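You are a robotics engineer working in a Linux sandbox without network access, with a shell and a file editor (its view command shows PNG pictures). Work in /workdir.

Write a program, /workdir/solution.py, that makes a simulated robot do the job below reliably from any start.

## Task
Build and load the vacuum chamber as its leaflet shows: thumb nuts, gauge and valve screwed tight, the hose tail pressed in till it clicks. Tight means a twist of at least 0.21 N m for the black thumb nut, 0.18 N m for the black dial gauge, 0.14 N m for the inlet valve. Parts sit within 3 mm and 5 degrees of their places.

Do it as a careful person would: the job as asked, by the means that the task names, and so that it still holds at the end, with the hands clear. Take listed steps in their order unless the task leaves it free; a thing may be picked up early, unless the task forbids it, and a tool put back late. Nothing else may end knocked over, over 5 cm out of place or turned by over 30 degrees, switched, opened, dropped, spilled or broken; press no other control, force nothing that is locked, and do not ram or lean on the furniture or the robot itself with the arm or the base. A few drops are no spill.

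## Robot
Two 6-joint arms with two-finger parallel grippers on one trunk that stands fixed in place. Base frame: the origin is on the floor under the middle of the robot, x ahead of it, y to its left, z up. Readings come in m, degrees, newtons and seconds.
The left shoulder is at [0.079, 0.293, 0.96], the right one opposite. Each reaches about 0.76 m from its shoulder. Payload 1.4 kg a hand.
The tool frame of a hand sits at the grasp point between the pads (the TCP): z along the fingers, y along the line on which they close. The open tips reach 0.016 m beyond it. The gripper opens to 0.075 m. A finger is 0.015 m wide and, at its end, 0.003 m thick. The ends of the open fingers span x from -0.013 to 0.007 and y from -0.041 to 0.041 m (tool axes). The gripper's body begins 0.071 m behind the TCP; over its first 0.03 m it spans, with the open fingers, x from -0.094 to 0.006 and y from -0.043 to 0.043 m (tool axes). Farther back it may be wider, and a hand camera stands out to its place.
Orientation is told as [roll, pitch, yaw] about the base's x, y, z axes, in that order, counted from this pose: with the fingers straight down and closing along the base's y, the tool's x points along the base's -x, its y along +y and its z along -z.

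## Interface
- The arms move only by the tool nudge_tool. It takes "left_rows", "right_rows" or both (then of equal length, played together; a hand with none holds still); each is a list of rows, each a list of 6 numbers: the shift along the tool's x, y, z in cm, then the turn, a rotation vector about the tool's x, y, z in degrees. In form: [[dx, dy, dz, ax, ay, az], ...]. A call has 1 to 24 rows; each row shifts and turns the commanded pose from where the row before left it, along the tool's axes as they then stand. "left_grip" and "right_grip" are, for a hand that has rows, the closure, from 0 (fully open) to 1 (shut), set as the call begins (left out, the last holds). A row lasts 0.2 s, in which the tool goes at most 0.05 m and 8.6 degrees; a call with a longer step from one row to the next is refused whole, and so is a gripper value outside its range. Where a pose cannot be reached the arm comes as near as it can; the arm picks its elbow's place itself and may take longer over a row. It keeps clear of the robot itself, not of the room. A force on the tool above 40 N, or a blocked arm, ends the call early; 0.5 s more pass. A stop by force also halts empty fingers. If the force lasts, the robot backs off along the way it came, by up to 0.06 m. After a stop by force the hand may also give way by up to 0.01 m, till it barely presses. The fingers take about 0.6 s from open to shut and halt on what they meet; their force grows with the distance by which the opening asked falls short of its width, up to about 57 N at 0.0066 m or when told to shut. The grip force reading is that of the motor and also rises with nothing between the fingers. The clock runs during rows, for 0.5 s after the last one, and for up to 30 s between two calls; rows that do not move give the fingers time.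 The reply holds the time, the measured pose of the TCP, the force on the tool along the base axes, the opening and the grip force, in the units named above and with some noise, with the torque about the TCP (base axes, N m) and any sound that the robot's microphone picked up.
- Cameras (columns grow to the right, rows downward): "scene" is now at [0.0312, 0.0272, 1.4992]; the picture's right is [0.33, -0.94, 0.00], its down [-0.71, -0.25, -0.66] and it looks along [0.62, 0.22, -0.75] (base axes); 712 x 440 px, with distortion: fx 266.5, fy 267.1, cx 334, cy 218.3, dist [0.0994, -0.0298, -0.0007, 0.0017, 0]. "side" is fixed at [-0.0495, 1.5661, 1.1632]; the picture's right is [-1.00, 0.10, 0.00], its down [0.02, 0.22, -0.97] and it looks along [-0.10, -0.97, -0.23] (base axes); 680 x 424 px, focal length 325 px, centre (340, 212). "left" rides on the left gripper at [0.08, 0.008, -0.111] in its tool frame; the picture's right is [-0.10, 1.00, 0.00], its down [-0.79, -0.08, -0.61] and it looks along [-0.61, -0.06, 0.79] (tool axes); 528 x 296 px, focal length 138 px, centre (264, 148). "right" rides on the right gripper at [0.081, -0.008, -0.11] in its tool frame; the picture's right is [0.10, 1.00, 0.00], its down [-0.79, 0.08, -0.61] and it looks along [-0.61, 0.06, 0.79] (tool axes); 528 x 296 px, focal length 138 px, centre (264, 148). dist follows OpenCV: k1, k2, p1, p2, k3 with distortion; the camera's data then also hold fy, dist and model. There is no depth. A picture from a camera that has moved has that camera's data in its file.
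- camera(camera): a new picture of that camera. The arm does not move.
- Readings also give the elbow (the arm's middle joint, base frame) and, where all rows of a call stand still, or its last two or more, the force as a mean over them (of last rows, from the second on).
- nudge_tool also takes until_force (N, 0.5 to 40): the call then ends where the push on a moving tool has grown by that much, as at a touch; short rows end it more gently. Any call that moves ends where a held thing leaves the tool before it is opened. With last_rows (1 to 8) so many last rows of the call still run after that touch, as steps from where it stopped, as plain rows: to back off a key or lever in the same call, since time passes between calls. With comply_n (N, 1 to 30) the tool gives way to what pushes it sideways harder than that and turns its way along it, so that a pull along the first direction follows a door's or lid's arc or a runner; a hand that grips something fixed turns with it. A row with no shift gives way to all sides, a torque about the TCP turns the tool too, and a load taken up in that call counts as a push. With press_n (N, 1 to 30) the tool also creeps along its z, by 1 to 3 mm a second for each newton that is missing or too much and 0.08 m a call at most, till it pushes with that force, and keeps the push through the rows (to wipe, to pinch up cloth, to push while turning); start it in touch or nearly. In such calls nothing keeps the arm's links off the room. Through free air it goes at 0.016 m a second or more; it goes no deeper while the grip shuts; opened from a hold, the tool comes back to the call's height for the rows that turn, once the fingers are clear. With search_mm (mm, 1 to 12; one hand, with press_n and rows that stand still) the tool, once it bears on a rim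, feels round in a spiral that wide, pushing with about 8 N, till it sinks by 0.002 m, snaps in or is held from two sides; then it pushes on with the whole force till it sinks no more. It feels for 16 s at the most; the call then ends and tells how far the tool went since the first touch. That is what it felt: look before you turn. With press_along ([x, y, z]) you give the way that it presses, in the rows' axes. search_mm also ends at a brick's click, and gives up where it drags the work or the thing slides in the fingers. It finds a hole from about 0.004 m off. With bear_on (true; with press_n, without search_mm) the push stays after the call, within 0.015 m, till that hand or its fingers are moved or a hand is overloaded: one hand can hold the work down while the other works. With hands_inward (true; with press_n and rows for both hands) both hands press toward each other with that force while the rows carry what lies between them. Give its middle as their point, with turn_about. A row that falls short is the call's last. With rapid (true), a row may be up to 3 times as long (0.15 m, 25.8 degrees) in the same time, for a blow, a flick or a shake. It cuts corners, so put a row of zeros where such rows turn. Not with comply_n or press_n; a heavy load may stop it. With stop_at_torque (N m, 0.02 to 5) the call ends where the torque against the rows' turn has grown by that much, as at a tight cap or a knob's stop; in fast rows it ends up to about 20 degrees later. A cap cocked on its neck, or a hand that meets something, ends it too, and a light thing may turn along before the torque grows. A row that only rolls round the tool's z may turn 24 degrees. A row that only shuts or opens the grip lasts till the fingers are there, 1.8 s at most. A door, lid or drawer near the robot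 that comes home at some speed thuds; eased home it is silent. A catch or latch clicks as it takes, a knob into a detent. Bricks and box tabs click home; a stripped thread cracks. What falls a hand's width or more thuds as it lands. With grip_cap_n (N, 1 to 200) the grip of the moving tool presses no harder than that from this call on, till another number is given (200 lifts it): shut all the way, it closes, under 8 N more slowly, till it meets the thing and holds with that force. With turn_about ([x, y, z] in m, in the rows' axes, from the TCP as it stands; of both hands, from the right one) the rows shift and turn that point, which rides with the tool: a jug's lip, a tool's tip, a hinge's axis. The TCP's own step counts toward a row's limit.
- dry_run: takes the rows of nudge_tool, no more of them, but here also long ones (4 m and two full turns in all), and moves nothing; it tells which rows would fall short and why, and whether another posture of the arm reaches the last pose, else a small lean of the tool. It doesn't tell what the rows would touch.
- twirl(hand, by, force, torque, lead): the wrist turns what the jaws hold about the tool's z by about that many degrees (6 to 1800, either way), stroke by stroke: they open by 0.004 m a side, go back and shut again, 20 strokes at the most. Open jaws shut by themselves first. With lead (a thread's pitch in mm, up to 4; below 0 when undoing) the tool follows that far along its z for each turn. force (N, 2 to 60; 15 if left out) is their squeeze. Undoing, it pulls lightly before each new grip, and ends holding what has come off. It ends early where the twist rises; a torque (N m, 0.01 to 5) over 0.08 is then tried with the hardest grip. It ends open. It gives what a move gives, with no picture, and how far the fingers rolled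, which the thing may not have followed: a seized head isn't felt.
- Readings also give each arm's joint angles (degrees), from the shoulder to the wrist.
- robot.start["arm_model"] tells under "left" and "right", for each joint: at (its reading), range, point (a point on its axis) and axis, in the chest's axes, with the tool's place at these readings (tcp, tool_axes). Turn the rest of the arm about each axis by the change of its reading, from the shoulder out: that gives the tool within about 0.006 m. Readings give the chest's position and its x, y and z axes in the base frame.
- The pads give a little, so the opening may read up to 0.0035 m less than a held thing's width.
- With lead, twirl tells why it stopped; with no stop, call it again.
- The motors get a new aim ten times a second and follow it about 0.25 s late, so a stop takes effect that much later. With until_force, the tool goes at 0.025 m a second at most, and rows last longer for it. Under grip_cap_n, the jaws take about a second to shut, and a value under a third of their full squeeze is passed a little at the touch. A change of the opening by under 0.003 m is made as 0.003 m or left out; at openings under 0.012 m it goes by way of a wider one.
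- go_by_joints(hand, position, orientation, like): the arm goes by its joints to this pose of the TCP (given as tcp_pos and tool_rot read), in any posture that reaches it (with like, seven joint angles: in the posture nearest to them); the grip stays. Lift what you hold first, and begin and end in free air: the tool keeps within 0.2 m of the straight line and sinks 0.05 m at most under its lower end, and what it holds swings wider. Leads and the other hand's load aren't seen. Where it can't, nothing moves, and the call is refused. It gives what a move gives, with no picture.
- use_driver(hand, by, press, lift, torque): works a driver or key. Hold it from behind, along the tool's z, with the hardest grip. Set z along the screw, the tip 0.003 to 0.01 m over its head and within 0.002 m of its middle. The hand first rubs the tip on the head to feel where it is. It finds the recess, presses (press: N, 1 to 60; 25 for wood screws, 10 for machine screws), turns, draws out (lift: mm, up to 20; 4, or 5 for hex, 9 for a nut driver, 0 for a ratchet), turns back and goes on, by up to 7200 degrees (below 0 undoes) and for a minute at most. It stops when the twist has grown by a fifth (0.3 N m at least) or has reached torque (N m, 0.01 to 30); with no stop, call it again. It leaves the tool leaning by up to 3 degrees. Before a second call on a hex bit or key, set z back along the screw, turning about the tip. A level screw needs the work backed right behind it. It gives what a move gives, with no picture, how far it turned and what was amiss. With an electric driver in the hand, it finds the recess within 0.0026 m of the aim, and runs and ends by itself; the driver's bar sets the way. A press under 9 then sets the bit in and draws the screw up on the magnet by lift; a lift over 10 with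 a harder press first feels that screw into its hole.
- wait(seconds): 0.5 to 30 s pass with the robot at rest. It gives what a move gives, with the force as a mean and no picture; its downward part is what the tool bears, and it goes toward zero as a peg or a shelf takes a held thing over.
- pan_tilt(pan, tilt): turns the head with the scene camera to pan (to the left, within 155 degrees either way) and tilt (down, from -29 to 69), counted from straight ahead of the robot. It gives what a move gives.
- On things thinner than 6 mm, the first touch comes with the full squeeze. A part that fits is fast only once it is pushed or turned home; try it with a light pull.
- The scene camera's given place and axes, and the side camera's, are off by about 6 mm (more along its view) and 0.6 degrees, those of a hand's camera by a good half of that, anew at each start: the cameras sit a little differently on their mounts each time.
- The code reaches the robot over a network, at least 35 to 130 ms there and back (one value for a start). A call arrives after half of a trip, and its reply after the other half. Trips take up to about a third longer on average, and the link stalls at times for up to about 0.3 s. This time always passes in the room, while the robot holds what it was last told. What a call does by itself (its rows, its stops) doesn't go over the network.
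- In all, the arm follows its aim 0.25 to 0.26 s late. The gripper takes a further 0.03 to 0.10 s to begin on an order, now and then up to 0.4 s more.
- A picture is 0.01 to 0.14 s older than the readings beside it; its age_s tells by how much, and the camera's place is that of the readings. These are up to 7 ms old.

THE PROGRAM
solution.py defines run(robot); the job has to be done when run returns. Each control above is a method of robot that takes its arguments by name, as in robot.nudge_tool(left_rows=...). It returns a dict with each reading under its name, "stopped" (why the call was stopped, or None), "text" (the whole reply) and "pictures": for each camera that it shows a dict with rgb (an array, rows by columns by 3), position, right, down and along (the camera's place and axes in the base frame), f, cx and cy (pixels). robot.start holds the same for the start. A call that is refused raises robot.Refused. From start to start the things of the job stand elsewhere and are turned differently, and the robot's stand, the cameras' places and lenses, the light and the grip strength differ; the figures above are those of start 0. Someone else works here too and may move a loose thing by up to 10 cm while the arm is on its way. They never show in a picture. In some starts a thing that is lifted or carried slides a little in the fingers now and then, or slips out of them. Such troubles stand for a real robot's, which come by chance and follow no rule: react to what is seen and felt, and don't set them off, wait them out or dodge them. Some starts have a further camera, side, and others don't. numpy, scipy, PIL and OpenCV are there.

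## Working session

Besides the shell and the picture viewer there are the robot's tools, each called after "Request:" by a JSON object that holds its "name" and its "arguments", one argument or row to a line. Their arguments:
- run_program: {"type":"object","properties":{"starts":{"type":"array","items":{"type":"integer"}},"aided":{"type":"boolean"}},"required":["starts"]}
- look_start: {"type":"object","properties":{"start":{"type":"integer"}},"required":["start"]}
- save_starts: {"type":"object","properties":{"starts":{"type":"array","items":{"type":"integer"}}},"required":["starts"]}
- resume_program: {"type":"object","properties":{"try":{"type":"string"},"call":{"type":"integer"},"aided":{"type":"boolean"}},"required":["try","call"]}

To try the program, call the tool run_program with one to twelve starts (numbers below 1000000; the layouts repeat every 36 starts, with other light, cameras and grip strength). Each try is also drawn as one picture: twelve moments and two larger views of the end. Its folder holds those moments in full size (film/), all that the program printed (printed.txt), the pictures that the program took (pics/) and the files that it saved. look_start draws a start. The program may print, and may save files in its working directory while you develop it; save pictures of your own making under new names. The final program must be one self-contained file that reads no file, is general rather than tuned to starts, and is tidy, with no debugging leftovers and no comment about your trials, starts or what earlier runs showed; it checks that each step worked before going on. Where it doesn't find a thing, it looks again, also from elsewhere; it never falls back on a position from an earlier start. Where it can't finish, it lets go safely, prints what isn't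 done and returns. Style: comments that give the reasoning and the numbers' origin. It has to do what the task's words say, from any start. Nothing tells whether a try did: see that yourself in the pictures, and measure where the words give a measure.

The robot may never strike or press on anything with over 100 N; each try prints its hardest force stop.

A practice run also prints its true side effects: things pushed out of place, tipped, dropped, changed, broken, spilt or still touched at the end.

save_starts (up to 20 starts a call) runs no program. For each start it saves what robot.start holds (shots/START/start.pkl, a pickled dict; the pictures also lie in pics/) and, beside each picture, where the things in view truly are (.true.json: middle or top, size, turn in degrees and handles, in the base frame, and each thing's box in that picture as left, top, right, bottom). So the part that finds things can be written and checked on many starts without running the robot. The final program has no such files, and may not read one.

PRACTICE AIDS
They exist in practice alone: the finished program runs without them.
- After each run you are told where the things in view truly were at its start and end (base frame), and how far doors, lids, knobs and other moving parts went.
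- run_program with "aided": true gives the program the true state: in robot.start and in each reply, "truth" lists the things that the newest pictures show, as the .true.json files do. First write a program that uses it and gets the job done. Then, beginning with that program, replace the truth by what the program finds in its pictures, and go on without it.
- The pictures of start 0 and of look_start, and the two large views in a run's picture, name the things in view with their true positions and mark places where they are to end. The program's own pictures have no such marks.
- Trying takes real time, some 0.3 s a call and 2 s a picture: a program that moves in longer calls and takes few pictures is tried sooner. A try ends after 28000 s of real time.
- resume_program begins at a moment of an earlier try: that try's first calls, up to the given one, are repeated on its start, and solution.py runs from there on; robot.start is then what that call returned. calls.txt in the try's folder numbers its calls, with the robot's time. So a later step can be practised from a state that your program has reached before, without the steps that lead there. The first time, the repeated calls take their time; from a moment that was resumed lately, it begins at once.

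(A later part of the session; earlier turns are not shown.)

```bash
cd /workdir; cat src/d_arm.py src/e_calibration.py
```

```text
# ---------------------------------------------------------------------------
# One arm: its true pose, and moves that allow for its soft, sticky joints.
# A joint is a spring with dry friction: it trails its aim by a fixed angle while
# it slides and stands still inside that band. So the rows are worked out in joint
# space, with the aim led by that angle, and end with the aim in the band's middle.
# ---------------------------------------------------------------------------

TRAIL = np.array([0.55, 1.45, 1.05, 1.25, 1.0, 0.8]) * DEG  # aim minus reading, sliding
DRAG = np.array([0.2, 0.2, 0.2, 1.0, 1.0, 1.0])  # viscous lag, in rows
STIFFNESS = np.array([80.0, 80, 80, 10, 10, 10])  # N m / rad
FLEX = np.array([0, 0, 0, 0.35, 0.6, 0.6]) * DEG  # bend past the encoder, per N m
WEIGHTS = {"tube": 2.1, "lid": 3.5, "sinker": 1.2, "gauge": 1.0, "valve": 0.8}  # N, felt at the wrist
FULL_OPENING = 75 * MM
ROW_SHIFT, ROW_TURN, CALL_ROWS = 0.049, 8.4 * DEG, 24  # just inside the limits of nudge_tool


class Link:
    """The robot's calls, keeping the newest readings."""

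    def __init__(self, robot):
        self.robot, self.readings = robot, dict(robot.start)

    def call(self, name, **arguments):
        try:
            reply = getattr(self.robot, name)(**arguments)
        except self.robot.Refused as refusal:
            raise Failed(f"{name} was refused: {refusal}") from None
        self.readings.update(reply)
        return reply


class Arm:
    def __init__(self, link, side):
        self.link, self.side, self.chain, self.as_read = link, side, Chain(side), Chain(side)
        self.offsets = np.zeros(6)  # true minus read joint angles; see Calibration
        self.aim, self.astray = self.read(), True  # the joint angles aimed at; whether that is only a guess
        self.mount = inverse(self.chain.tool(self.aim)) @ View(link.readings["pictures"][side]).T
        self.friction = np.column_stack([np.zeros(6), TRAIL])  # per joint: middle and half width of its band
        self.doubt = np.tile(np.diag([0.4 * DEG, 0.15 * DEG]) ** 2, (6, 1, 1))
        self.kick = np.full((6, 2), 1.3) * TRAIL[:, None]  # pulse that just frees a joint, each way
        self.closure, self.held, self.grasp = 0.0, None, None
        self.corrections = {}  # by kind of anchor: the last one that its camera needed
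        self.in_hand = self.as_taken = np.eye(4)  # the held part in the tool's axes: now, and when gripped

    def reading(self, name):
        return np.array(self.link.readings[f"{self.side}_{name}"])

    def read(self):
        """The angles are read to 0.1 degrees and the TCP to 0.1 mm; together they give about 0.03."""
        q = self.reading("joint angles")[JOINTS] * DEG
        T, J = self.as_read.tool(q), self.as_read.jacobian(q)
        axes = Rotation.from_euler("xyz", self.reading("tool_rot"), degrees=True).as_matrix() @ FINGERS_DOWN
        miss = np.r_[np.zeros(6), 4 * (self.reading("tcp_pos") - T[:3, 3]), turn_vector(axes @ T[:3, :3].T)]
        return q + np.linalg.lstsq(np.vstack([np.eye(6), 4 * J[:3], J[3:]]), miss, rcond=None)[0]

    def error(self, q):
        return self.offsets + FLEX * self.chain.wrist_load(q)

    @property
    def q(self):
        read = self.read()
        return read + self.error(read)

    @property
    def tool(self):
        return self.chain.tool(self.q)

    @property
    def opening(self):
        return float(self.reading("opening"))

    def room(self, q):
        """The least angle between true joint angles and the ends of their ranges; -1 if unreachable."""
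        read = q - self.offsets
        room = np.minimum(read - LOWEST, HIGHEST - read)
        room[..., 2] -= 20 * DEG  # the elbow is straight at 14 degrees, and of no use near there
        return np.nan_to_num(room.min(-1), nan=-1.0)

    def send(self, aims, **options):
        """Play joint aims as rows, split where a step is too long."""
        aims = np.clip(np.vstack([self.aim, aims]), LOWEST + 0.2 * DEG, HIGHEST - 0.2 * DEG)
        aims[0], aims[:, 2] = self.aim, np.maximum(aims[:, 2], 17 * DEG)
        while True:
            poses = self.chain.tool(aims)
            steps = inverse(poses[:-1]) @ poses[1:]
            counts = np.maximum(norm(steps[:, :3, 3]) / ROW_SHIFT, norm(turn_vector(steps)) / ROW_TURN)
            counts = np.ceil(counts / (3 if options.get("rapid") else 1))
            if counts.max() <= 1:
                break
            aims = np.vstack([aims[0]] + [np.linspace(a, b, max(int(n), 1) + 1)[1:]
                                          for a, b, n in zip(aims, aims[1:], counts)])
        rows = np.column_stack([steps[:, :3, 3] * 100, turn_vector(steps) / DEG]).tolist()
        for first in range(0, len(rows), CALL_ROWS):
            reply = self.link.call("nudge_tool", **{f"{self.side}_rows": rows[first:first + CALL_ROWS],
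                                                    f"{self.side}_grip": self.closure}, **options)
            if reply["stopped"] or "out of reach" in reply["text"]:
                self.aim, self.astray = self.read(), True
                raise Failed(f"the {self.side} arm was stopped: {reply['stopped'] or 'out of reach'}")
        self.aim = aims[-1]

    def realign(self):
        """After a stop the robot aims at where the arm then stood, which is not read. An absolute move sets it anew."""
        if self.astray:
            self.aim, self.astray = self.read(), False
            self.link.call("go_by_joints", hand=self.side, position=self.reading("tcp_pos").tolist(),
                           orientation=self.reading("tool_rot").tolist(), like=self.reading("joint angles").tolist())

    def bearing(self, q):
        """How far the joints give under the weight of what the hand holds."""
        if not self.held:
            return np.zeros(6)
        middle = apply(self.in_hand, self.held.corners.mean(0))
        return self.chain.jacobian(q, middle)[2] * WEIGHTS.get(self.held.kind, 0) / STIFFNESS

    def neutral(self, read):
        """The aim that lies in the middle of the joints' bands at these readings."""
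        return read + self.friction[:, 0] + self.bearing(read)

    def follow(self, path, push=None, at=(0, 0, 0), hold=2, wait=0, learn=True, **options):
        """Run along true joint angles, one a row.

        `push` is a wrench (tool on work, at a point of the tool) to build up on the way and keep,
        or several, spread evenly over the rows. `wait` rows come first, for the fingers.
        """
        start = self.read()
        path = np.vstack([start, path - self.error(np.asarray(path))])
        still = np.abs(path - start).max(0) < 0.1 * DEG
        path[:, still] = start[still]
        steps = np.diff(path, axis=0)
        speed = np.vstack([0 * start, (steps[:-1] + steps[1:]) / 2, 0 * start])
        way = np.zeros_like(path)
        for k in range(len(steps)):
            moving = np.clip(steps[k] / (0.03 * DEG), -1, 1)
            way[k + 1] = np.where(np.abs(moving) < 1, np.clip(way[k] + moving, -1, 1), moving)
        way[0] = way[1]
        aims = np.array([self.neutral(q) for q in path]) + self.friction[:, 1] * way + DRAG * speed
        aims = np.vstack([aims] + [aims[-1]] * hold)
        if push is not None:
            knots = np.array(push if np.ndim(push) == 2 else (np.zeros(6), push))
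            rows = np.linspace(0, len(knots) - 1, len(aims))
            wrenches = np.column_stack([np.interp(rows, range(len(knots)), part) for part in knots.T])
            reads = [*path, *[path[-1]] * hold]
            aims = aims + [w @ self.chain.jacobian(q, at) / STIFFNESS for q, w in zip(reads, wrenches)]
        else:
            aims = np.vstack([aims, self.neutral(path[-1])])
        self.send(np.vstack([*[self.aim] * wait, aims]), **options)
        if push is not None or self.astray or not learn:
            return
        end = self.read()
        slid = (np.sum(steps[-4:] * way[-1], 0) > 0.2 * DEG) & (np.abs(end - start) > 0.15 * DEG)
        self.learn(path[-1] - end, way[-1], slid & (np.abs(way[-1]) == 1))

    def learn(self, short, way, slid):
        """Kalman update of each joint's band from how far it fell short; the band drifts with posture."""
        self.doubt[:, 0, 0] += (0.1 * DEG) ** 2
        for j in np.flatnonzero(slid):
            h = np.array([1, way[j]])
            gain = self.doubt[j] @ h / (h @ self.doubt[j] @ h + (0.15 * DEG) ** 2)
            self.friction[j] += gain * np.clip(short[j], -DEG, DEG)
            self.doubt[j] -= np.outer(gain, h @ self.doubt[j])
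        self.friction[:, 0] = np.clip(self.friction[:, 0], -DEG, DEG)  # more than that is a touch, not friction

    def timed(self, path, pace):
        """Rows along a joint path with a soft start and stop; `pace` is metres per row."""
        poses = self.chain.tool(path)
        steps = inverse(poses[:-1]) @ poses[1:]
        length = np.r_[0, np.cumsum(np.maximum(norm(steps[:, :3, 3]), 0.3 * norm(turn_vector(steps))) + 1e-9)]
        count = int(length[-1] / pace) + 2
        speed = np.minimum(np.minimum(np.arange(count) + 1, count - np.arange(count)), 3.0)
        at = np.cumsum(speed) / speed.sum() * length[-1]
        return np.column_stack([np.interp(at, length, joint) for joint in path.T])

    def line(self, goal, start=None, count=12):
        """Joint angles along the straight way of the tool to a pose."""
        start = self.tool if start is None else start
        share = np.linspace(0, 1, count)[:, None]
        poses = np.tile(np.eye(4), (count, 1, 1))
        poses[:, :3, 3] = start[:3, 3] + share * (goal[:3, 3] - start[:3, 3])
        poses[:, :3, :3] = start[:3, :3] @ Rotation.from_rotvec(share * turn_vector(inverse(start) @ goal)).as_matrix()
        return self.chain.solve(poses)

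    def move(self, goal, pace=0.008, **options):
        path = self.line(goal)
        if np.isnan(path).any() or self.room(path[-1]) < -0.5 * DEG:
            raise Failed(f"out of the {self.side} arm's reach")
        self.follow(self.timed(path, pace), **options)

    def rise(self, by):
        """Straight up, as far as the arm reaches. Far out the shoulder sticks hardest, so the height is checked."""
        goal = shifted(self.tool, by * EZ)
        for extra in (0, 2 * MM, 6 * MM):
            path = self.line(shifted(goal, extra * EZ))
            path = path[np.cumprod(self.room(path) > min(0, self.room(path[0]) - DEG)) > 0]
            if len(path) > 1 and goal[2, 3] - self.tool[2, 3] > min(5 * MM, by / 3):
                self.follow(self.timed(path, max(0.008, by / 12)))

    def rest(self, rows=1):
        """Put the aim in the middle of the bands where the arm stands: it then presses on nothing."""
        self.send([self.neutral(self.read())] * rows)

    def bear(self, read, point, force):
        """Aim past the posture `read`, so that a point of the tool presses with this force."""
        aim = self.neutral(read) + force @ self.chain.jacobian(read, point)[:3] / STIFFNESS
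        self.send(np.vstack([np.linspace(self.aim, aim, 5)[1:], aim, aim]))

    def set_opening(self, opening):
        """The fingers go there as the next move begins."""
        self.closure = float(np.clip(1 - opening / FULL_OPENING, 0, 1))

    def grip(self, opening, rows=4, **options):
        self.set_opening(opening)
        self.send([self.aim] * rows, **options)

    def swung(self, q, point, height):
        """Joint angles with a point of the tool brought to a height by the shoulder alone."""
        q = q.copy()
        for _ in range(3):
            q[1] += (height - apply(self.chain.tool(q), point)[2]) / self.chain.jacobian(q, point)[2, 1]
        return q

    def dip(self, point, height):
        """Send a point of the tool toward a height by the shoulder alone: the other joints stay stuck, so the way
        is known. It presses with about 0.4 N for each millimetre it is kept from. Returns the angle still missing."""
        start = self.q
        end = self.swung(start, point, height)
        self.follow(self.timed(np.linspace(start, end, 5), 0.005), learn=False)
        return end[1] - self.q[1]

    def swing_to(self, point, height):
        """The same through free air, till it is there. A short way takes a little more, to free the joint."""
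        way = np.sign(height - apply(self.tool, point)[2])
        for extra in np.array([0, 0.7, 2, 4.5]) * MM:
            left = (height - apply(self.tool, point)[2]) * way
            if left < (1.1 if way < 0 else 2) * MM:
                return
            short = self.dip(point, height + way * extra)
            note("      sank", left * way * 1000, short / DEG, self.friction[1] / DEG)  #dev
            if way < 0 and left > 4 * MM and not extra:  # this tells the shoulder's friction here and now
                self.friction[1, 0] = np.clip(self.friction[1, 0] + 0.8 * np.clip(short, -0.5 * DEG, 0.5 * DEG), -DEG, DEG)

    def landing_miss(self, frame, goal):
        """Shift (x, y) and yaw from where sinking would bring a frame of the tool to `goal`."""
        landed = self.chain.tool(self.swung(self.q, frame[:3, 3], goal[2, 3])) @ frame
        return np.r_[goal[:2, 3] - landed[:2, 3], turn_vector(goal @ inverse(landed))[2]]

    def jog(self, frame, miss, lever, least):
        """One small step of a frame of the tool by `miss`; yaw counts as much as it moves a point at `lever`.

        The big joints jump by millimetres when they break free. The wrist's joints, given
        one-row pulses, step by about 0.45 of what the pulse has over their breakaway.
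        """
        before, size = self.read(), 3 if lever else 2
        J = self.chain.jacobian(self.q, frame[:3, 3])[[0, 1, 5]] * [[1], [1], [lever]]
        joints = max(([3, 4, 5][:size], [3, 0, 5][:size], [2, 4, 5][:size]),
                     key=lambda some: abs(np.linalg.det(J[:size, some])) * (4 if some[:2] == [3, 4] else 1))
        want, pulse = np.zeros(6), np.zeros(6)
        want[joints] = np.linalg.solve(J[:size, joints], (miss * [1, 1, lever])[:size])
        joints = [j for j in joints if norm(J[:, j] * want[j]) > least]
        for j in joints:
            pulse[j] = np.sign(want[j]) * (self.kick[j, int(want[j] > 0)] + 2.0 * min(abs(want[j]), DEG))
        middle, after = self.neutral(before), np.clip(want, -0.5 * DEG, 0.5 * DEG)
        self.send([middle + pulse, middle + after])
        moved = self.read() - before
        for j in joints:
            short = min(abs(want[j]), DEG) - moved[j] * np.sign(want[j])
            stuck = abs(moved[j]) < 0.06 * DEG
            self.kick[j, int(want[j] > 0)] += np.clip(0.8 * short + 0.1 * DEG * stuck, -0.4 * DEG, 0.4 * DEG)
        self.kick = np.clip(self.kick, 0.3 * TRAIL[:, None], 2.5 * TRAIL[:, None])

    def trim(self, frame, goal, within, lever=0.0, tries=6):
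        """Bring the landing miss under `within`."""
        for _ in range(tries):
            miss = self.landing_miss(frame, goal)
            if norm(miss * [1, 1, lever]) < within:
                return
            self.jog(frame, miss, lever, within / 2)

    def hover(self, frame, goal, height, aside=1.0):
        """The tool's pose from which sinking by `height` brings a frame of the tool to `goal`.

        That way is slanted; it is cut short where it would begin more than `aside` off the upright.
        """
        q = self.chain.solve(goal @ inverse(frame))
        if self.room(q) < -0.5 * DEG:
            raise Failed(f"out of the {self.side} arm's reach")
        way = self.chain.jacobian(q, frame[:3, 3])[:3, 1]
        height = min(height, aside * abs(way[2]) / (norm(way[:2]) + 1e-6))
        return self.chain.tool(self.swung(q, frame[:3, 3], goal[2, 3] + height))

    def look(self):
        view = View(self.link.call("camera", camera=self.side)["pictures"][self.side])
        view.arm, view.read, view.opening = self, self.read(), self.opening
        self.locate(view)
        for hull in hand_hulls(view.opening):
            view.cover(apply(inverse(self.mount), hull))
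        return view

    def locate(self, view):
        view.tool = self.chain.tool(view.read + self.error(view.read))
        view.T = view.tool @ self.mount


# The finger in the tool's axes (mm), measured with both hands' cameras: at each z the
# x of its back edge and its thickness. Its front face is at x = 6, its pad is flat.
FINGER = np.array([(14.5, -9.8, 1.9), (8, -15.8, 3.1), (0, -21.6, 4.6), (-10, -28.1, 6.2),
                   (-25, -37.2, 12.4), (-45, -50.9, 20.8), (-71, -94, 24)])
FINGER_FRONT, FINGER_END = 6.0, 15.4
PAD_THICKNESS = 0.9  # the fingers look that much farther out than the opening reads
DARK = (-1, 0, 0)


def finger_outline(opening):
    wires, pad = [], opening / MM / 2 + PAD_THICKNESS
    for side in (1, -1):
        if pad > 10:
            wires.append(Wire([(x, side * pad, z) for z, x, _ in FINGER[:6]], (0, side, 0), DARK))
        wires.append(Wire([(FINGER_FRONT, side * (pad + t), z) for z, _, t in FINGER[:6]], (0, -side, 0), DARK))
        wires.append(Wire([(FINGER_FRONT, side * (pad + y), FINGER_END) for y in (0.3, 1.5)], -EZ, DARK))
    return wires


def hand_hulls(opening):
    """Convex pieces of the hand that stand in its own camera's picture."""
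    pad = opening / MM / 2 + PAD_THICKNESS
    hulls = [list(itertools.product((-94, 8), (-46, 46), (-71, -100))),
             list(itertools.product((-80, 20), (-36, 36), (-85, -135)))]
    for side, first in itertools.product((1, -1), range(len(FINGER) - 1)):
        hulls.append([(x, side * (pad + y), z + (z > 10)) for z, back, thick in FINGER[first:first + 2]
                      for x, y in ((back, 0), (FINGER_FRONT, 0), (FINGER_FRONT, thick))])
    return [np.array(hull, float) * MM for hull in hulls]


def hand_solids(opening, sign):
    """The hand as it hides things from other cameras, in the tool's axes."""
    sideways, pad = pose(turn(-90 * DEG * EX)), opening / MM / 2 + PAD_THICKNESS
    solids = [box((-95, 9), (-45, 45), (-100, -70)), Round(33, (-220, -100), at=(-44, 0)),
              box((68, 106), (8 * sign - 22, 8 * sign + 22), (-138, -100)), box((0, 70), (-10, 18), (-128, -112))]
    for (z0, back0, _), (z1, back1, thick) in ((FINGER[0], FINGER[3]), (FINGER[3], FINGER[5]), (FINGER[5], FINGER[6])):
        corners = [(back0 - 1, -z0 - 1.5), (FINGER_FRONT + 1, -z0 - 1.5), (FINGER_FRONT + 1, -z1), (back1 - 1, -z1)]
        solids += [Prism(corners, y, frame=sideways) for y in ((pad, pad + thick), (-pad - thick, -pad))]
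    return solids


# ---------------------------------------------------------------------------
# Calibration. The hands lie degrees off their readings because each joint's zero is
# off; that, and how each camera sits, is found from features that several pictures share.
# ---------------------------------------------------------------------------

def features(view):
    """SIFT on the picture as it would look straight down, and square to the leaflets."""
    grey, sift = cv2.cvtColor(view.rgb, cv2.COLOR_RGB2GRAY), cv2.SIFT_create(1200, contrastThreshold=0.02)
    focal = max(260.0, 1.3 * view.f)
    places, marks = [np.zeros((0, 2))], [np.zeros((0, 128), np.float32)]
    for ahead in (-EZ, unit(np.array([0.84, 0, -0.53]))):
        H = (np.array([[focal, 0, 450], [0, focal, 450], [0, 0, 1]])
             @ np.array([-EY, np.cross(ahead, -EY), ahead]) @ view.T[:3, :3] @ np.linalg.inv(view.K))
        image = cv2.warpPerspective(grey, H, (900, 900), flags=cv2.INTER_CUBIC)
        mask = cv2.erode(cv2.warpPerspective(view.free * 255, H, (900, 900)), np.ones((13, 13)))
        keys, found = sift.detectAndCompute(image, mask)
        if keys:
            # OpenCV's SIFT gives places a quarter of a pixel too far.
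            back = np.column_stack([np.array([k.pt for k in keys]) - 0.25, np.ones(len(keys))]) @ np.linalg.inv(H).T
            ahead_of_lens = back[:, 2] > 0
            places.append((back[:, :2] / back[:, 2:])[ahead_of_lens])
            marks.append(np.sqrt(found / found.sum(1, keepdims=True))[ahead_of_lens])
    return np.vstack(places), np.vstack(marks)


def shared_features(views):
    found, pairs = [features(view) for view in views], []
    for (i, (a, marks_a)), (j, (b, marks_b)) in itertools.combinations(enumerate(found), 2):
        if len(a) and len(b) and norm(views[i].T[:3, 3] - views[j].T[:3, 3]) > 0.03:
            alike = marks_a @ marks_b.T
            partner = alike.argmax(1)
            mutual = (alike.argmax(0)[partner] == np.arange(len(a))) & (alike.max(1) > 0.93)
            pairs.append((i, j, a[mutual], b[partner[mutual]]))
    return pairs


def ray_gaps(a, b, pixels_a, pixels_b, limit):
    """Angles by which matched rays miss each other, and their slopes by both cameras' poses."""
    ray_a, ray_b, baseline = a.rays(pixels_a), b.rays(pixels_b), b.T[:3, 3] - a.T[:3, 3]
    cos = np.sum(ray_a * ray_b, 1)
    far_a = (ray_a @ baseline - cos * (ray_b @ baseline)) / (1 - cos ** 2 + 1e-9)
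    far_b = (cos * (ray_a @ baseline) - ray_b @ baseline) / (1 - cos ** 2 + 1e-9)
    to_a = (ray_a * far_a[:, None] + ray_b * far_b[:, None] + baseline) / 2
    to_b = to_a - baseline
    scale = 1 / np.hypot(far_a, far_b)
    gap = unit(np.cross(ray_a, ray_b)) @ baseline * scale
    height = a.T[2, 3] + to_a[:, 2]
    good = ((np.abs(gap) < limit) & (np.minimum(far_a, far_b) > 0.06) & (np.maximum(far_a, far_b) < 1.3)
            & (cos < np.cos(5 * DEG)) & (height > 0.68) & (height < 1.15))
    n = unit(np.cross(to_a, to_b))
    slopes = np.hstack([-n, -np.cross(to_a, n), n, np.cross(to_b, n)]) * scale[:, None]
    return gap[good], slopes[good]


def finger_sighting(arm, views):
    """The fingertips tell where the camera sits on the hand, which no feature in the room does."""
    own, wires = [copy.copy(view) for view in views if view.arm is arm], finger_outline(FULL_OPENING)
    for view in own:
        view.T = arm.mount
    shift, _ = max((Outline(view, wires, np.eye(4), masked=False).best_shift(9) for view in own),
                   key=lambda found: found[1])
    return Fit(own, wires, np.eye(4), (4, 4, 4, 0.4, 0.4, 0.4), reaches=(5, 5, 4, 3, 2, 1.5, 1.5),
               start=pose(at=arm.mount[:3, :2] @ shift * 0.12 / own[0].f), masked=False)


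SHARED = 36  # unknowns that hold for all pictures


class Calibration:
    """Sets the arms' offsets and mounts, and the poses of the views, by least squares.

    The unknowns are, per arm, 6 offsets, 6 mount errors and the shift of its root; 6 for the scene camera;
    for each picture the little that these leave over (play in the gears); and the poses of parts.
    """

    def __init__(self, arms, views):
        self.arms, self.views, self.things = arms, views, []
        self.mounts, self.given = [arm.mount for arm in arms], [view.T for view in views]
        self.sightings, self.pairs = [finger_sighting(arm, views) for arm in arms], shared_features(views)
        mount = np.repeat([3 * MM, 0.35 * DEG], 3)
        joints, root = np.array([0.5, 0.5, 0.4, 2.5, 1.5, 2.5]) * DEG, np.array([1.5, 2.5, 4]) * MM
        self.spread = np.concatenate([joints, mount, root] * 2 + [2 * mount]
                                     + [np.repeat([0.5 * MM, 0.12 * DEG], 3)] * len(views))
        self.x = np.zeros(len(self.spread))
        for limit in np.repeat([0.1, 0.04, 0.015, 0.007, 0.004], 3):
            matches = self.improve(limit)
        if any(sum(n for n, view in zip(matches, views) if view.arm is arm) < 300 for arm in arms):
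            raise Failed("too few shared features to calibrate the arms")

    def level(self, things, heights):
        """Go on with parts that are known to stand level at these heights."""
        self.things = things
        for thing, height in zip(things, heights):
            level = flat(*thing.T[:2, 3], height, yaw_of(thing.T))
            self.given.append(level)
            self.x = np.r_[self.x, thing.T[:3, 3] - level[:3, 3], turn_vector(thing.T @ inverse(level))]
            self.spread = np.r_[self.spread, np.array([50, 50, 0.7]) * MM, np.array([0.1, 0.1, 10]) * DEG]
        for reach in (2, 2, 1.5, 1.5):
            self.improve(0.004, reach)

    def place(self, x):
        for k, arm in enumerate(self.arms):
            arm.offsets, mount, root = np.split(x[15 * k:15 * k + 15], (6, 12))
            arm.mount = nudged(mount) @ self.mounts[k]
            # The fingertips are only millimetres off: the root's place makes up for the wrist's pitch.
            arm.chain.root = arm.as_read.root + root + 0.29 * arm.offsets[3] * EX
        self.head_error = nudged(x[30:SHARED])
        for k, item in enumerate(self.views + self.things):
            if k >= len(self.views):
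                item.T = self.given[k]
            elif item.arm:
                item.arm.locate(item)
            else:
                item.T = self.given[k] @ self.head_error
            rest = x[SHARED + 6 * k:SHARED + 6 * k + 6]
            item.T = pose(turn(rest[3:]) @ item.T[:3, :3], item.T[:3, 3] + rest[:3])
        return np.array([item.T for item in self.views + self.things])

    def equations(self, limit, reach):
        """For pairs of poses: their numbers, the misses, and the misses' slopes and weights."""
        for i, j, pixels_a, pixels_b in self.pairs:
            gap, slopes = ray_gaps(self.views[i], self.views[j], pixels_a, pixels_b, limit)
            if len(gap) >= 6:
                yield i, j, gap, slopes, 1 / (1 + (4 * gap / limit) ** 2) ** 2 / max(limit / 2, 0.004) ** 2
        for (i, view), (k, thing) in itertools.product(enumerate(self.views), enumerate(self.things)):
            if view.usable(view.project(thing.T[:3, 3])):
                outline = Outline(view, thing.solids, thing.T, [(t.solids, t.T) for t in self.things if t is not thing])
                if len(outline.at) > 20:
                    offset, clarity = outline.measure(reach)
                    shift, spin = (part @ thing.T[:3, :3].T for part in np.hsplit(outline.jacobian(), 2))
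                    slopes = np.hstack([shift, spin + np.cross(thing.T[:3, 3] - view.T[:3, 3], shift), -shift, -spin])
                    weights = outline.weights * clarity / (1 + (offset / (0.4 * reach)) ** 2) ** 2
                    yield i, len(self.views) + k, offset, slopes, weights / 1.5 ** 2

    def improve(self, limit, reach=None):
        count = len(self.x) - SHARED
        moved, poses = [self.place(self.x + 1e-6 * e) for e in np.eye(len(self.x))[:SHARED]], self.place(self.x)
        by_unknown = np.hstack([np.array([np.hstack([m[:, :3, 3] - poses[:, :3, 3], turn_vector(
            m[:, :3, :3] @ poses[:, :3, :3].transpose(0, 2, 1))]).ravel() / 1e-6 for m in moved]).T, np.eye(count)])
        H, g, matches = np.zeros((count, count)), np.zeros(count), np.zeros(len(poses))
        for i, j, miss, slopes, weights in self.equations(limit, reach):
            both = np.r_[6 * i:6 * i + 6, 6 * j:6 * j + 6]
            H[np.ix_(both, both)] += slopes.T @ (slopes * weights[:, None])
            g[both] -= slopes.T @ (weights * miss)
            matches[[i, j]] += len(miss)
        H, g = by_unknown.T @ H @ by_unknown + np.diag(self.spread ** -2), by_unknown.T @ g - self.x / self.spread ** 2
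        for k, fit in enumerate(self.sightings):
            # Less weight than the fit claims: its pictures all show the same edges.
            own, seen, weight = slice(15 * k + 6, 15 * k + 12), inverse(fit.T), fit.information / 3
            H[own, own] += weight
            g[own] += weight @ (np.r_[seen[:3, 3], turn_vector(seen)] - self.x[own])
        self.x = self.x + np.linalg.solve(H, g)
        self.place(self.x)
        return matches
```

```bash
cd /workdir; cat src/f_parts.py src/g_finding.py src/h_planning.py
```

```text
# ---------------------------------------------------------------------------
# The parts. Sizes (mm) were measured from close-up pictures. A part's origin is the
# middle of the face it stands on; the base's label and the gauge's dial face its -y.
# ---------------------------------------------------------------------------

TABLE = 0.74
LIGHT, BLUE, RED = (0.87, -0.35, 0.35), (-0.4, -0.5, 0.8), (-0.3, 0.95, 0)
STEEL_ON_BLUE, STEEL_ON_WOOD, BRASS = (0.94, 0.2, -0.3), (0, -0.7, 0.7), (0, 0.5, -0.85)
HAZE = (-0.3, -3, 1.5)  # the tube's tint is faint, so it counts threefold
FLOOR, ROD_TOP = 12.8, 160
RODS = [(0, 74), (-56.7, -47.6), (56.7, -47.6)]
POCKETS = (-24, 0, 24)
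PORTS = {"gauge": (-32, 0), "valve": (32, 0)}


def mark(radius, z, **more):
    """A circle drawn on a face: the mouth of a hole."""
    return Round(radius, (z - 0.1, z), edges="t", clear=True, **more)


def base_solids():
    solids = [Round(88, (0, FLOOR), tone=BLUE),
              Round(46.25, (FLOOR, 26.3), hole=43.65, edges="tT", tone=STEEL_ON_BLUE),
              box((-30.2, 30.2), (-76, -70.1), (FLOOR, 12.9), edges="t", tone=STEEL_ON_BLUE)]
    for side in (1, -1):
        solids.append(box((-30, 30), (-1.6, 1.6), (FLOOR, 20.7), at=(0, 17.75 * side), edges="t", tone=STEEL_ON_BLUE))
        solids.append(box((-1.7, 1.7), (-8, 8), (FLOOR, 20.7), at=(40.3 * side, 0), edges="t", tone=STEEL_ON_BLUE))
    for at in RODS:
        solids += [hexagon(7.6, (FLOOR, 18.4), at=at, edges="t", tone=STEEL_ON_BLUE),
                   Round(3.9, (18.4, 132), at=at, edges="s"), Round(3.9, (132, ROD_TOP), at=at, edges="ts")]
    return solids


def lid_solids():
    a = np.arange(72) * 5 * DEG
    circle = np.column_stack([np.cos(a), np.sin(a)])
    rim = np.vstack([63 * circle] + [14.1 * circle[::3] + at for at in RODS])
    solids = [Prism(rim[ConvexHull(rim).vertices], (0, 6), edges="t", tone=STEEL_ON_WOOD)]
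    solids += [mark(4.6, 6, at=at, tone=DARK) for at in RODS]
    for at in PORTS.values():
        solids += [Round(18.3, (6, 6.5), at=at, edges="t", tone=BRASS), hexagon(15, (6.5, 16), at=at, edges=""),
                   mark(7, 14.7, at=at, tone=DARK)]
    return solids


def cradle_walls():
    return ([box((-37.5, 37.5), (-2, 2), (0, 20), at=(0, 13 * side)) for side in (1, -1)]
            + [box((-1.2, 1.2), (-15, 15), (0, 20), at=(x, 0)) for x in (-36.3, -12, 12, 36.3)]
            + [box((-37.5, 37.5), (-15, 15), (0, 4))])


def gauge_solids():
    dial = pose(turn(90 * DEG * EX), (0, 0, 42 * MM))
    return [Round(26, (-11, 11), frame=dial), box((-6.7, 6.7), (-6.7, 6.7), (3, 17), edges="s"),
            Round(9.8, (0, 3), edges="bs"), Round(6.4, (-12, 0), edges="bs")]


def valve_solids():
    return [hexagon(11.5, (0, 8), edges="bs"), Round(11, (8, 30), edges="s"), Round(9.5, (30, 43.7), edges="ts"),
            mark(5, 43.7, tone=DARK), box((-16.5, 16.5), (-20, -15.2), (13, 23), tone=RED),
            Round(6.4, (-12, 0), edges="bs")]


TRAY_TOP = 18
PEGS = [(55.7 * k, 0) for k in range(-2, 3)]
TRAY_PLACES = [("washer", (*at, 26)) for at in PEGS[:3]] + [("ring", (*at, 26)) for at in PEGS[3:]] + [
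    ("gauge", (-105.4, 65.5, TRAY_TOP)), ("valve", (-47.8, 65.5, TRAY_TOP)), ("tail", (-4, 65.5, TRAY_TOP))] + [
    ("blank", (37.1 + 44.5 * k, 65.5, 5)) for k in range(3)]

# kind: (solids as the cameras see them, how many times it repeats in a full turn; 0 for round)
SHAPES = {
    "base": (base_solids(), 1),
    "black gasket": ([Round(59.8, (0, 4), hole=48.5, edges="tbTB", tone=DARK)], 0),
    "cradle": ([box((-37.5, 37.5), (-15, 15), (0, 20), tone=LIGHT)] + [
        box((-10.2, 10.2), (-10.5, 10.5), (19.9, 20), at=(x, 0), edges="t", tone=DARK, clear=True) for x in POCKETS], 2),
    "blank": ([box((-10, 10), (-10, 10), (0, 80))], 4),
    "sinker": ([box((-38.8, 38.8), (-14.8, 14.8), (0, 12), edges="ts"), Round(6.5, (12, 24), edges="ts")], 2),
    "tube": ([Glass(54, (0, 110), hole=48.8, edges="s", tone=HAZE, clear=True)], 0),
    "red gasket": ([Round(59.8, (0, 10), hole=46.8, edges="tbT", tone=RED)], 0),
    "lid": (lid_solids(), 1),
    "washer": ([Round(11, (0, 2), edges=""), mark(11, 2.1), mark(4.45, 2.1)], 0),
    "nut": ([Round(14.8, (5.9, 15.4), tone=DARK), Round(8, (0, 5.9), edges=""), mark(4, 15.4, tone=DARK)], 0),
    "ring": ([Round(10, (0, 3), hole=6.8, edges="tbT", tone=BLUE)], 0),
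    "gauge": (gauge_solids(), 1),
    "valve": (valve_solids(), 1),
    "tail": ([Round(7, (0, 9)), Round(4, (9, 33), edges="ts"), Round(4.4, (-12, 0), edges="bs")], 0),
    "rod": ([Round(3.9, (-12, 0), edges="s"), mark(3.9, 0.05)], 0),  # its free end
    "port": ([Round(13, (-9.5, -1.3), edges=""), mark(7, -1.25, tone=DARK)], 0),  # its top
    "tray": ([box((-141, 147), (-26, 93.4), (0, TRAY_TOP), edges="tb")], 1),
}
BODIES = {  # where what a finger meets differs from what a camera sees
    "cradle": cradle_walls(),
    "tube": SHAPES["tube"][0],
    "battens": [Round(70, (0, 8))],  # under the black gasket; a fingertip may rest on them
    "clutter": [box((190, 600), (-60, 130), (0, 45)), box((170, 600), (130, 400), (0, 100))],  # right of the tray
    "tray": SHAPES["tray"][0] + [Round(5.5, (TRAY_TOP, 26), at=at) for at in PEGS],
}


class Thing:
    """A part or an obstacle, at the pose T."""

    def __init__(self, kind, T, body=None):
        self.kind, self.T = kind, T
        self.solids, self.symmetry = SHAPES.get(kind, ([], 1))
        self.body = body or BODIES.get(kind) or [s for s in self.solids if not s.clear]
        self.corners = np.vstack([apply(s.frame, np.column_stack([ring, np.full(len(ring), z)]))
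                                  for s in self.body for ring in [s.footprint()]
                                  for z in np.linspace(s.low, s.high, int((s.high - s.low) / 0.03) + 2)])
        self.bounds = self.corners.min(0), self.corners.max(0)
        self.fitted = self.on_tray = False  # built into the chamber; still in its place on the tray

    def distance(self, points, far):
        """Distance of points from the thing; any over `far` may be given as too small, but not under it."""
        p = apply(inverse(self.T), points)
        distance = norm(np.maximum(np.maximum(self.bounds[0] - p, p - self.bounds[1]), 0))
        near = distance < far
        if near.any():
            distance[near] = np.min([s.distance(p[near]) for s in self.body], 0)
        return distance

    def shadow_distance(self, points):
        """Distance of points from the thing as seen from above; negative inside its outline."""
        hull = ConvexHull(apply(self.T, self.corners)[:, :2]).equations
        return (points[..., :2] @ hull[:, :2].T + hull[:, 2]).max(-1)

    def yaws(self, step=10 * DEG):
        """The turns about its own axis that leave it looking the same."""
        return np.arange(0, 2 * np.pi - 1e-6, 2 * np.pi / self.symmetry if self.symmetry else step)


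def tray_parts(tray):
    parts = [Thing(kind, tray.T @ pose(at=np.array(at) * MM)) for kind, at in TRAY_PLACES]
    for part in parts:
        part.on_tray = True
    return parts


# ---------------------------------------------------------------------------
# Finding parts: colours tell roughly where one lies, its edges then tell exactly.
# Every camera is balanced so that the table's wood has one colour. The others are given
# against that, as logarithms: brightness, red over green, blue over the other two.
# ---------------------------------------------------------------------------

WOOD = np.array([135.0, 120.0, 82.0])
COLOURS = {  # mean and spread, measured on the parts
    "wood": ((-0.04, 0, 0), (0.18, 0.045, 0.06)),
    "pale": ((0.36, 0.03, -0.08), (0.12, 0.05, 0.08)),
    "haze": ((0.03, -0.11, 0.15), (0.18, 0.045, 0.06)),
    "grey": ((0.08, -0.17, 0.29), (0.22, 0.06, 0.08)),
    "white": ((0.6, -0.11, 0.3), (0.18, 0.06, 0.08)),
    "black": ((-1.0, -0.1, 0.27), (0.3, 0.12, 0.18)),
    "blue": ((-0.27, -0.41, 0.84), (0.3, 0.16, 0.22)),
    "red": ((-0.3, 0.65, -0.39), (0.25, 0.22, 0.22)),
    "brass": ((-0.15, 0, -0.35), (0.35, 0.08, 0.18)),
}


def around(radius, z, at=(0, 0), count=12):
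    a = 2 * np.pi * np.arange(count) / count
    return np.column_stack([at[0] + radius * np.cos(a), at[1] + radius * np.sin(a), 0 * a + z])


def grid(xs, ys, z):
    return np.stack(np.meshgrid(xs, ys, z), -1).reshape(-1, 3).astype(float)


def beside(colours, x, y, z):
    """One group of points for each side of a rectangle."""
    return ([(colours, grid((-0.6 * x, 0, 0.6 * x), (side * y,), z)) for side in (1, -1)]
            + [(colours, grid((-x, x), (-0.3 * y, 0, 0.3 * y), z))])


# kind: (height of its foot over the table, [(colours, points in mm)]); a "-" before colours means "not".
# The first group is the same whichever way the part is turned.
PAINT = {
    "base": (0, [("blue", np.vstack([around(80, 12, count=18), around(62, 12)])), ("-blue", around(99, 6, count=18))]),
    "tray": (0, [("pale", around(20, 18)), ("pale", grid(np.arange(-130, 140, 33), (-18, 22), 18)),
                 ("-pale", np.vstack([grid(np.arange(-120, 140, 40), (-42,), 0), grid((-156, 162), (-10, 20), 9)])),
                 ("-wood pale", np.vstack([around(7, 27, at, 6) for at in PEGS]))]),
    "lid": (12, [("grey", around(5, 6, count=4)),
                 ("grey", np.vstack([grid((-12, 0, 12), (30, 45), 6), grid((-40, -20, 0, 20, 40), (-33, -46), 6)])),
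                 ("-grey white", np.vstack([around(12, 16, at, 6) for at in PORTS.values()])),
                 ("-grey", np.array([(0, -74, 6), (-62, 45, 6), (62, 45, 6), (-76, 0, 6), (76, 0, 6)])),
                 ("grey", np.array([(0.85 * x, 0.85 * y, 6) for x, y in RODS]))]),
    "red gasket": (0, [("red", around(54, 8, count=20)), ("-red", np.vstack([around(36, 5), around(72, 5)]))]),
    "black gasket": (12, [("black", around(54, 3, count=20)), ("-black", around(38, 3)), ("-black", around(70, 3))]),
    "cradle": (0, [("white grey", around(10, 20)), ("white grey", grid((-32, -16, 16, 32), (-11, 0, 11), 20)),
                   ("-white", grid(POCKETS, (0,), 20)), *beside("white", 36, 13, 20)[::2],
                   *beside("-white grey", 52, 30, 10)]),
    "sinker": (0, [("grey", around(11, 12)), ("grey", grid((-32, -18, 18, 32), (-9, 0, 9), 12)),
                   *beside("-grey white", 49, 26, 6)]),
    "tube": (0, [("haze grey", np.vstack([around(42, z) for z in (10, 55, 100)])),
                 ("-haze grey", around(130, 55)), ("-haze grey", grid((0,), (-66, 66), (30, 55, 80)))]),
    "nut": (0, [("black", around(9, 13, count=8)), ("-black", around(26, 7)), ("wood haze", around(26, 7))]),
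}


def wood_gains(views, table):
    """Gains that give the table its standard colour; most of these points show bare wood."""
    seen = [sample(view.rgb, pixels)[view.usable(pixels)] for view in views for pixels in [view.project(table)]]
    return WOOD / np.maximum(np.median(np.vstack(seen), 0), 10)


def colour_shares(view):
    """For each colour a picture of how surely a pixel has it."""
    r, g, b = np.log((cv2.GaussianBlur(view.balanced, (0, 0), 0.6) + 3) / (WOOD + 3)).transpose(2, 0, 1)
    colour = np.dstack([(r + g + b) / 3, r - g, b - (r + g) / 2])
    odds = {name: np.exp(-0.5 * np.sum(((colour - mean) / spread) ** 2, -1))
            for name, (mean, spread) in COLOURS.items()}
    total = sum(odds.values()) + 0.003
    return {name: odd / total for name, odd in odds.items()}


def paint_score(view, paint, places, yaw):
    """How well the colours round each place suit the part: 0 to 1."""
    score = np.ones(len(places))
    for colours, points in paint:
        live = np.flatnonzero(score > 0.15)
        pixels = view.project(places[live, None] + apply(flat(yaw=yaw), points * MM))
        usable = view.usable(pixels)
        u, v = np.moveaxis(np.round(pixels).astype(int) * usable[..., None], -1, 0)
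        share = sum(view.shares[name][v, u] for name in colours.lstrip("-").split())
        share = 1 - share if colours[0] == "-" else share
        score[live] *= np.sum(share * usable, 1) / np.maximum(usable.sum(1), 0.6 * len(points))
    return score * (score > 0.15)


def candidates(view, kind, low, high, known, count):
    """The likeliest poses of a part on the table between two corners, best first, with their scores."""
    foot, paint = PAINT[kind]
    view.shares = view.shares or colour_shares(view)
    size, symmetry = max(norm(points[:, :2]).max() for _, points in paint) * MM, SHAPES[kind][1]
    step = np.clip(size / 15, 3 * MM, 6 * MM)
    places = grid(np.arange(low[0], high[0], step), np.arange(low[1], high[1], step), TABLE + foot * MM)
    places = places[paint_score(view, paint[:1], places, 0) > 0.3]
    for thing in known:
        places = places[thing.shadow_distance(places) > 8 * MM]
    yaws = np.arange(0, 2 * np.pi / symmetry, 1.5 * step / size) if symmetry and kind != "base" else [0.0]
    scores = np.array([paint_score(view, paint, places, yaw) for yaw in yaws])
    best, found = scores.max(0), []
    while len(found) < count and best.any():
        k = best.argmax()
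        found.append((flat(*places[k], yaws[scores[:, k].argmax()]), best[k]))
        best = np.where(norm(places - places[k]) < max(0.025, 0.3 * size), 0, best)
    return found


def search(views, kind, low, high, known, count=1):
    """Fits of up to `count` parts of a kind, sought by colour in the first view and checked in all."""
    solids, found = SHAPES[kind][0], []
    others = [(thing.solids, thing.T) for thing in known]
    for T, score in candidates(views[0], kind, low, high, known, count + 2):
        if len(found) >= count and score < 0.6 * found[count - 1][0]:
            break
        if kind == "base":  # its colour is the same all round; the rods and rails tell its turn
            T = max((Fit(views[:1], solids, T @ flat(yaw=yaw * DEG), (5, 5, 0.5, 0.1, 0.1, 5), reaches=(3, 2))
                     for yaw in range(0, 360, 10)), key=lambda fit: fit.match).T
        fit = Fit(views[:1], solids, T, (8, 8, 0.5, 0.1, 0.1, 6), others, reaches=(4, 3, 2, 1.5))
        if len(views) > 1:
            fit = Fit(nearest_views(views, T), solids, T, (8, 8, 5, 1, 1, 6), others,
                      reaches=(6, 4, 3, 2, 1.5, 1.5), start=fit.T)
        found = sorted(found + [(score * min(fit.match / 0.5, 1), fit)], key=lambda f: -f[0])
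    return [fit for merit, fit in found[:count] if merit > 0.15]


def nearest_views(views, T, count=6):
    """The first view, and the nearest others that show a place."""
    showing = [view for view in views[1:] if view.usable(view.project(T[:3, 3] + 0.01 * EZ))]
    return views[:1] + sorted(showing, key=lambda view: norm(view.T[:3, 3] - T[:3, 3]))[:count]


def table_edges(view):
    """The x of the table's front edge and the y of its left end: where the wood's colour ends."""
    view.shares = view.shares or colour_shares(view)
    xs, ys = np.arange(0.1, 0.6, 4 * MM), np.arange(-0.3, 0.9, 4 * MM)
    pixels = view.project(grid(xs, ys, TABLE)).reshape(len(ys), len(xs), 2)
    wood = (sample(view.shares["wood"] + view.shares["pale"], pixels) > 0.7) & view.usable(pixels)
    front = np.argmax(wood[ys < 0.35].mean(0) > 0.55)
    return xs[front], ys[np.flatnonzero(wood[:, front + 2:].mean(1) > 0.5)[-1]]


# ---------------------------------------------------------------------------
# Keeping clear. An arm is a cloud of balls (x, y, z, radius); the robot itself keeps
# clear only of its own body.
# ---------------------------------------------------------------------------

def finger_balls():
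    """One finger with its pad at y = 0: a wedge, narrow at the tip. Rows: z, back edge's x, thickness."""
    balls = []
    for z, back, thick in ((14, -6, 3), (10.5, -9.5, 3.4), (6, -13.5, 4), (0, -19, 4.8), (-8, -26, 6), (-17, -34, 9),
                           (-28, -45, 14), (-42, -60, 20), (-57, -94, 26)):
        r = thick / 2
        count = int((FINGER_FRONT - back - thick) / max(1.7 * r, 4)) + 2
        balls += [(x, r, z, r) for x in np.linspace(back + r, FINGER_FRONT - r, count)]
    return np.array(balls)


FINGER_BALLS = finger_balls()


def hand_balls(sign, opening):
    fingers = FINGER_BALLS + [0, opening / MM / 2, 0, 0]
    plate = [(x, y, -80, 14) for x in np.linspace(-82, -6, 5) for y in (-31, -10.5, 10.5, 31)]
    motor = [(-44, 0, z, 31) for z in (-110, -135, -160, -185)] + [(-82, 0, -102, 14)]
    camera = [(x, sign * x / 10, -120, 7) for x in range(-10, 75, 10)] + [(87, 8.5 * sign, -119, 17)]
    return np.vstack([fingers, fingers * [1, -1, 1, 1], plate, motor, camera]) * MM


def arm_balls(arm, q, opening):
    """Middles (..., n, 3) and radii for joint angles q: the links, the hand, then what it holds."""
    T, points, axes = arm.chain.frames(q)
    hand = hand_balls(arm.chain.sign, opening)
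    if arm.held:
        hand = np.vstack([hand, np.insert(apply(arm.in_hand, arm.held.corners), 3, 0, axis=1)])
    shoulder, elbow, knuckle, wrist = (points[..., k, :] for k in (1, 2, 3, 4))
    out = arm.chain.sign * axes[..., 4, :]
    links = [wrist + 0.06 * out, knuckle + 0.04 * out] + [
        a + share * (b - a) for a, b in ((knuckle, elbow), (elbow, shoulder)) for share in (0, 0.2, 0.4, 0.6)]
    middles = np.concatenate([np.stack(links, -2),
                              hand[:, :3] @ np.swapaxes(T[..., :3, :3], -1, -2) + T[..., None, :3, 3]], -2)
    return middles, np.r_[np.full(len(links), 0.045), hand[:, 3]]


LINK_BALLS = 10
TRUNK = [box((-100, 172), (-440, 440), (770, 880)), Round(50, (865, 1600))]  # with the margin that the robot keeps


class Space:
    """What one arm has to keep clear of: the table, the trunk, the things, and the other arm in some postures."""

    def __init__(self, arm, things, other=None, postures=None):
        self.arm, self.things, self.other = arm, list(things) + [Thing("trunk", np.eye(4), TRUNK)], None
        if other:
            middles, radii = arm_balls(other, np.array([other.q] if postures is None else postures), other.opening)
            kept = (radii > 4 * MM) | (np.arange(len(radii)) % 4 == 0)
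            self.other = middles[:, kept].reshape(-1, 3), np.tile(radii[kept], len(middles))

    def gaps(self, q, opening, far=0.03):
        """Each ball's gap to the nearest obstacle, up to `far`."""
        middles, radii = arm_balls(self.arm, q, opening)
        points, radii = middles.reshape(-1, 3), np.broadcast_to(radii, middles.shape[:-1]).ravel()
        gap = np.minimum(points[:, 2] - TABLE - radii, far)
        for thing in self.things:
            reach = apply(thing.T, thing.corners)
            near = np.all((points > reach.min(0) - (far + radii)[:, None])
                          & (points < reach.max(0) + (far + radii)[:, None]), 1)
            if near.any():
                gap[near] = np.minimum(gap[near], thing.distance(points[near], far + radii[near]) - radii[near])
        if self.other:
            near = (((radii > 4 * MM) | (np.arange(len(radii)) % middles.shape[-2] % 4 == 0))
                    & np.all((points > self.other[0].min(0) - 0.15) & (points < self.other[0].max(0) + 0.15), 1))
            # The robot's own guard bends a move that brings the arms within a few centimetres.
            between = (cdist(points[near], self.other[0]) - self.other[1]).min(1) - radii[near] - 0.025
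            gap[near] = np.minimum(gap[near], between)
        return gap.reshape(middles.shape[:-1])

    def clearance(self, q, opening):
        return self.gaps(q, opening).min(-1)

    def crowding(self, q, opening):
        """0 with room all round; grows as the links, the fingertips or the rest of the hand come near things."""
        hand = hand_balls(self.arm.chain.sign, opening)
        back = np.r_[np.full(LINK_BALLS, 0.3), norm(hand[:, [0, 2]] - [0, 0.015])]
        gaps = self.gaps(q, opening)[..., :len(back)]
        share = np.clip(gaps / np.minimum(2 * MM + 0.11 * back, 0.025), 0.01, 1)
        return sum(1 / share[..., (back >= low) & (back < high)].min(-1) - 1
                   for low, high in ((0, 0.02), (0.02, 0.06), (0.06, 0.29), (0.29, 1)))

    def leg(self, a, b):
        count = int(np.abs((b - a) * [0.6, 0.6, 0.5, 0.3, 0.2, 0.15]).sum() / 0.015) + 2
        return np.linspace(a, b, count)

    def route(self, start, goal, opening, margin):
        """Joint angles from start to goal with `margin` all round; near its ends, with what these have."""
        ends = self.chain_points(np.array([start, goal]))
        at_ends = self.gaps(np.array([start, goal]), opening) - 1.5 * MM

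        def clear(a, b):
            path = self.leg(a, b)
            gone = norm(self.chain_points(path)[:, None] - ends).max(-1)
            wanted = np.minimum((at_ends + 0.15 * gone[..., None]).min(1), margin)
            return np.all(self.gaps(path, opening) >= wanted)

        def taut(corners):
            for _ in range(24):  # cut corners, so that a load is carried no higher than it has to be
                k, (back, on) = random.integers(1, len(corners) - 1), random.uniform(0.15, 1, 2)
                cut = [corners[k] + share * (corners[k + way] - corners[k]) for way, share in ((-1, back), (1, on))]
                if clear(*cut):
                    corners[k:k + 1] = cut
            return np.vstack([self.leg(a, b) for a, b in zip(corners, corners[1:])])

        if clear(start, goal):
            return self.leg(start, goal)
        random = np.random.default_rng(0)
        trees = [[start]], [[goal]]
        for attempt in range(240):
            tree, other = trees[attempt % 2], trees[1 - attempt % 2]
            branch = tree[0] if attempt < 40 else tree[random.integers(len(tree))]
            via = self.higher(branch[-1], other[0][0], random)
            if via is not None and clear(branch[-1], via):
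                tree.append(branch + [via])
                for far_branch in sorted(other, key=lambda b: len(b) + norm(b[-1] - via))[:4]:
                    if clear(via, far_branch[-1]):
                        return taut((tree[-1] + far_branch[::-1])[::1 - 2 * (attempt % 2)])
        return None

    def chain_points(self, q):
        T = self.arm.chain.tool(q)
        return np.stack([T[..., :3, 3], T[..., :3, :3] @ np.array([0.087, 0, -0.119]) + T[..., :3, 3]], -2)

    def higher(self, q, toward, random):
        """A random posture above q; the hand tips outward where it has to, to get that high."""
        chain = self.arm.chain
        if random.random() < 0.4:
            q = q + random.uniform(0, 0.6) * (toward - q) + random.normal(0, 8 * DEG, 6)
        T = chain.tool(q)
        out = unit((T[:3, 3] - chain.root) * [1, 1, 0])
        by = random.uniform(0.03, 0.2) * (EZ + np.r_[random.normal(0, 0.25, 2), 0] * (random.random() < 0.5))
        by -= random.uniform(0, 0.12) * out * (random.random() < 0.3)
        for tip in np.arange(0, 50, 10) * DEG:
            via = chain.solve(pose(turn(tip * np.cross(out, EZ)) @ T[:3, :3], T[:3, 3] + by))
            if self.arm.room(via) > 2 * DEG:
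                return via
        return None
```

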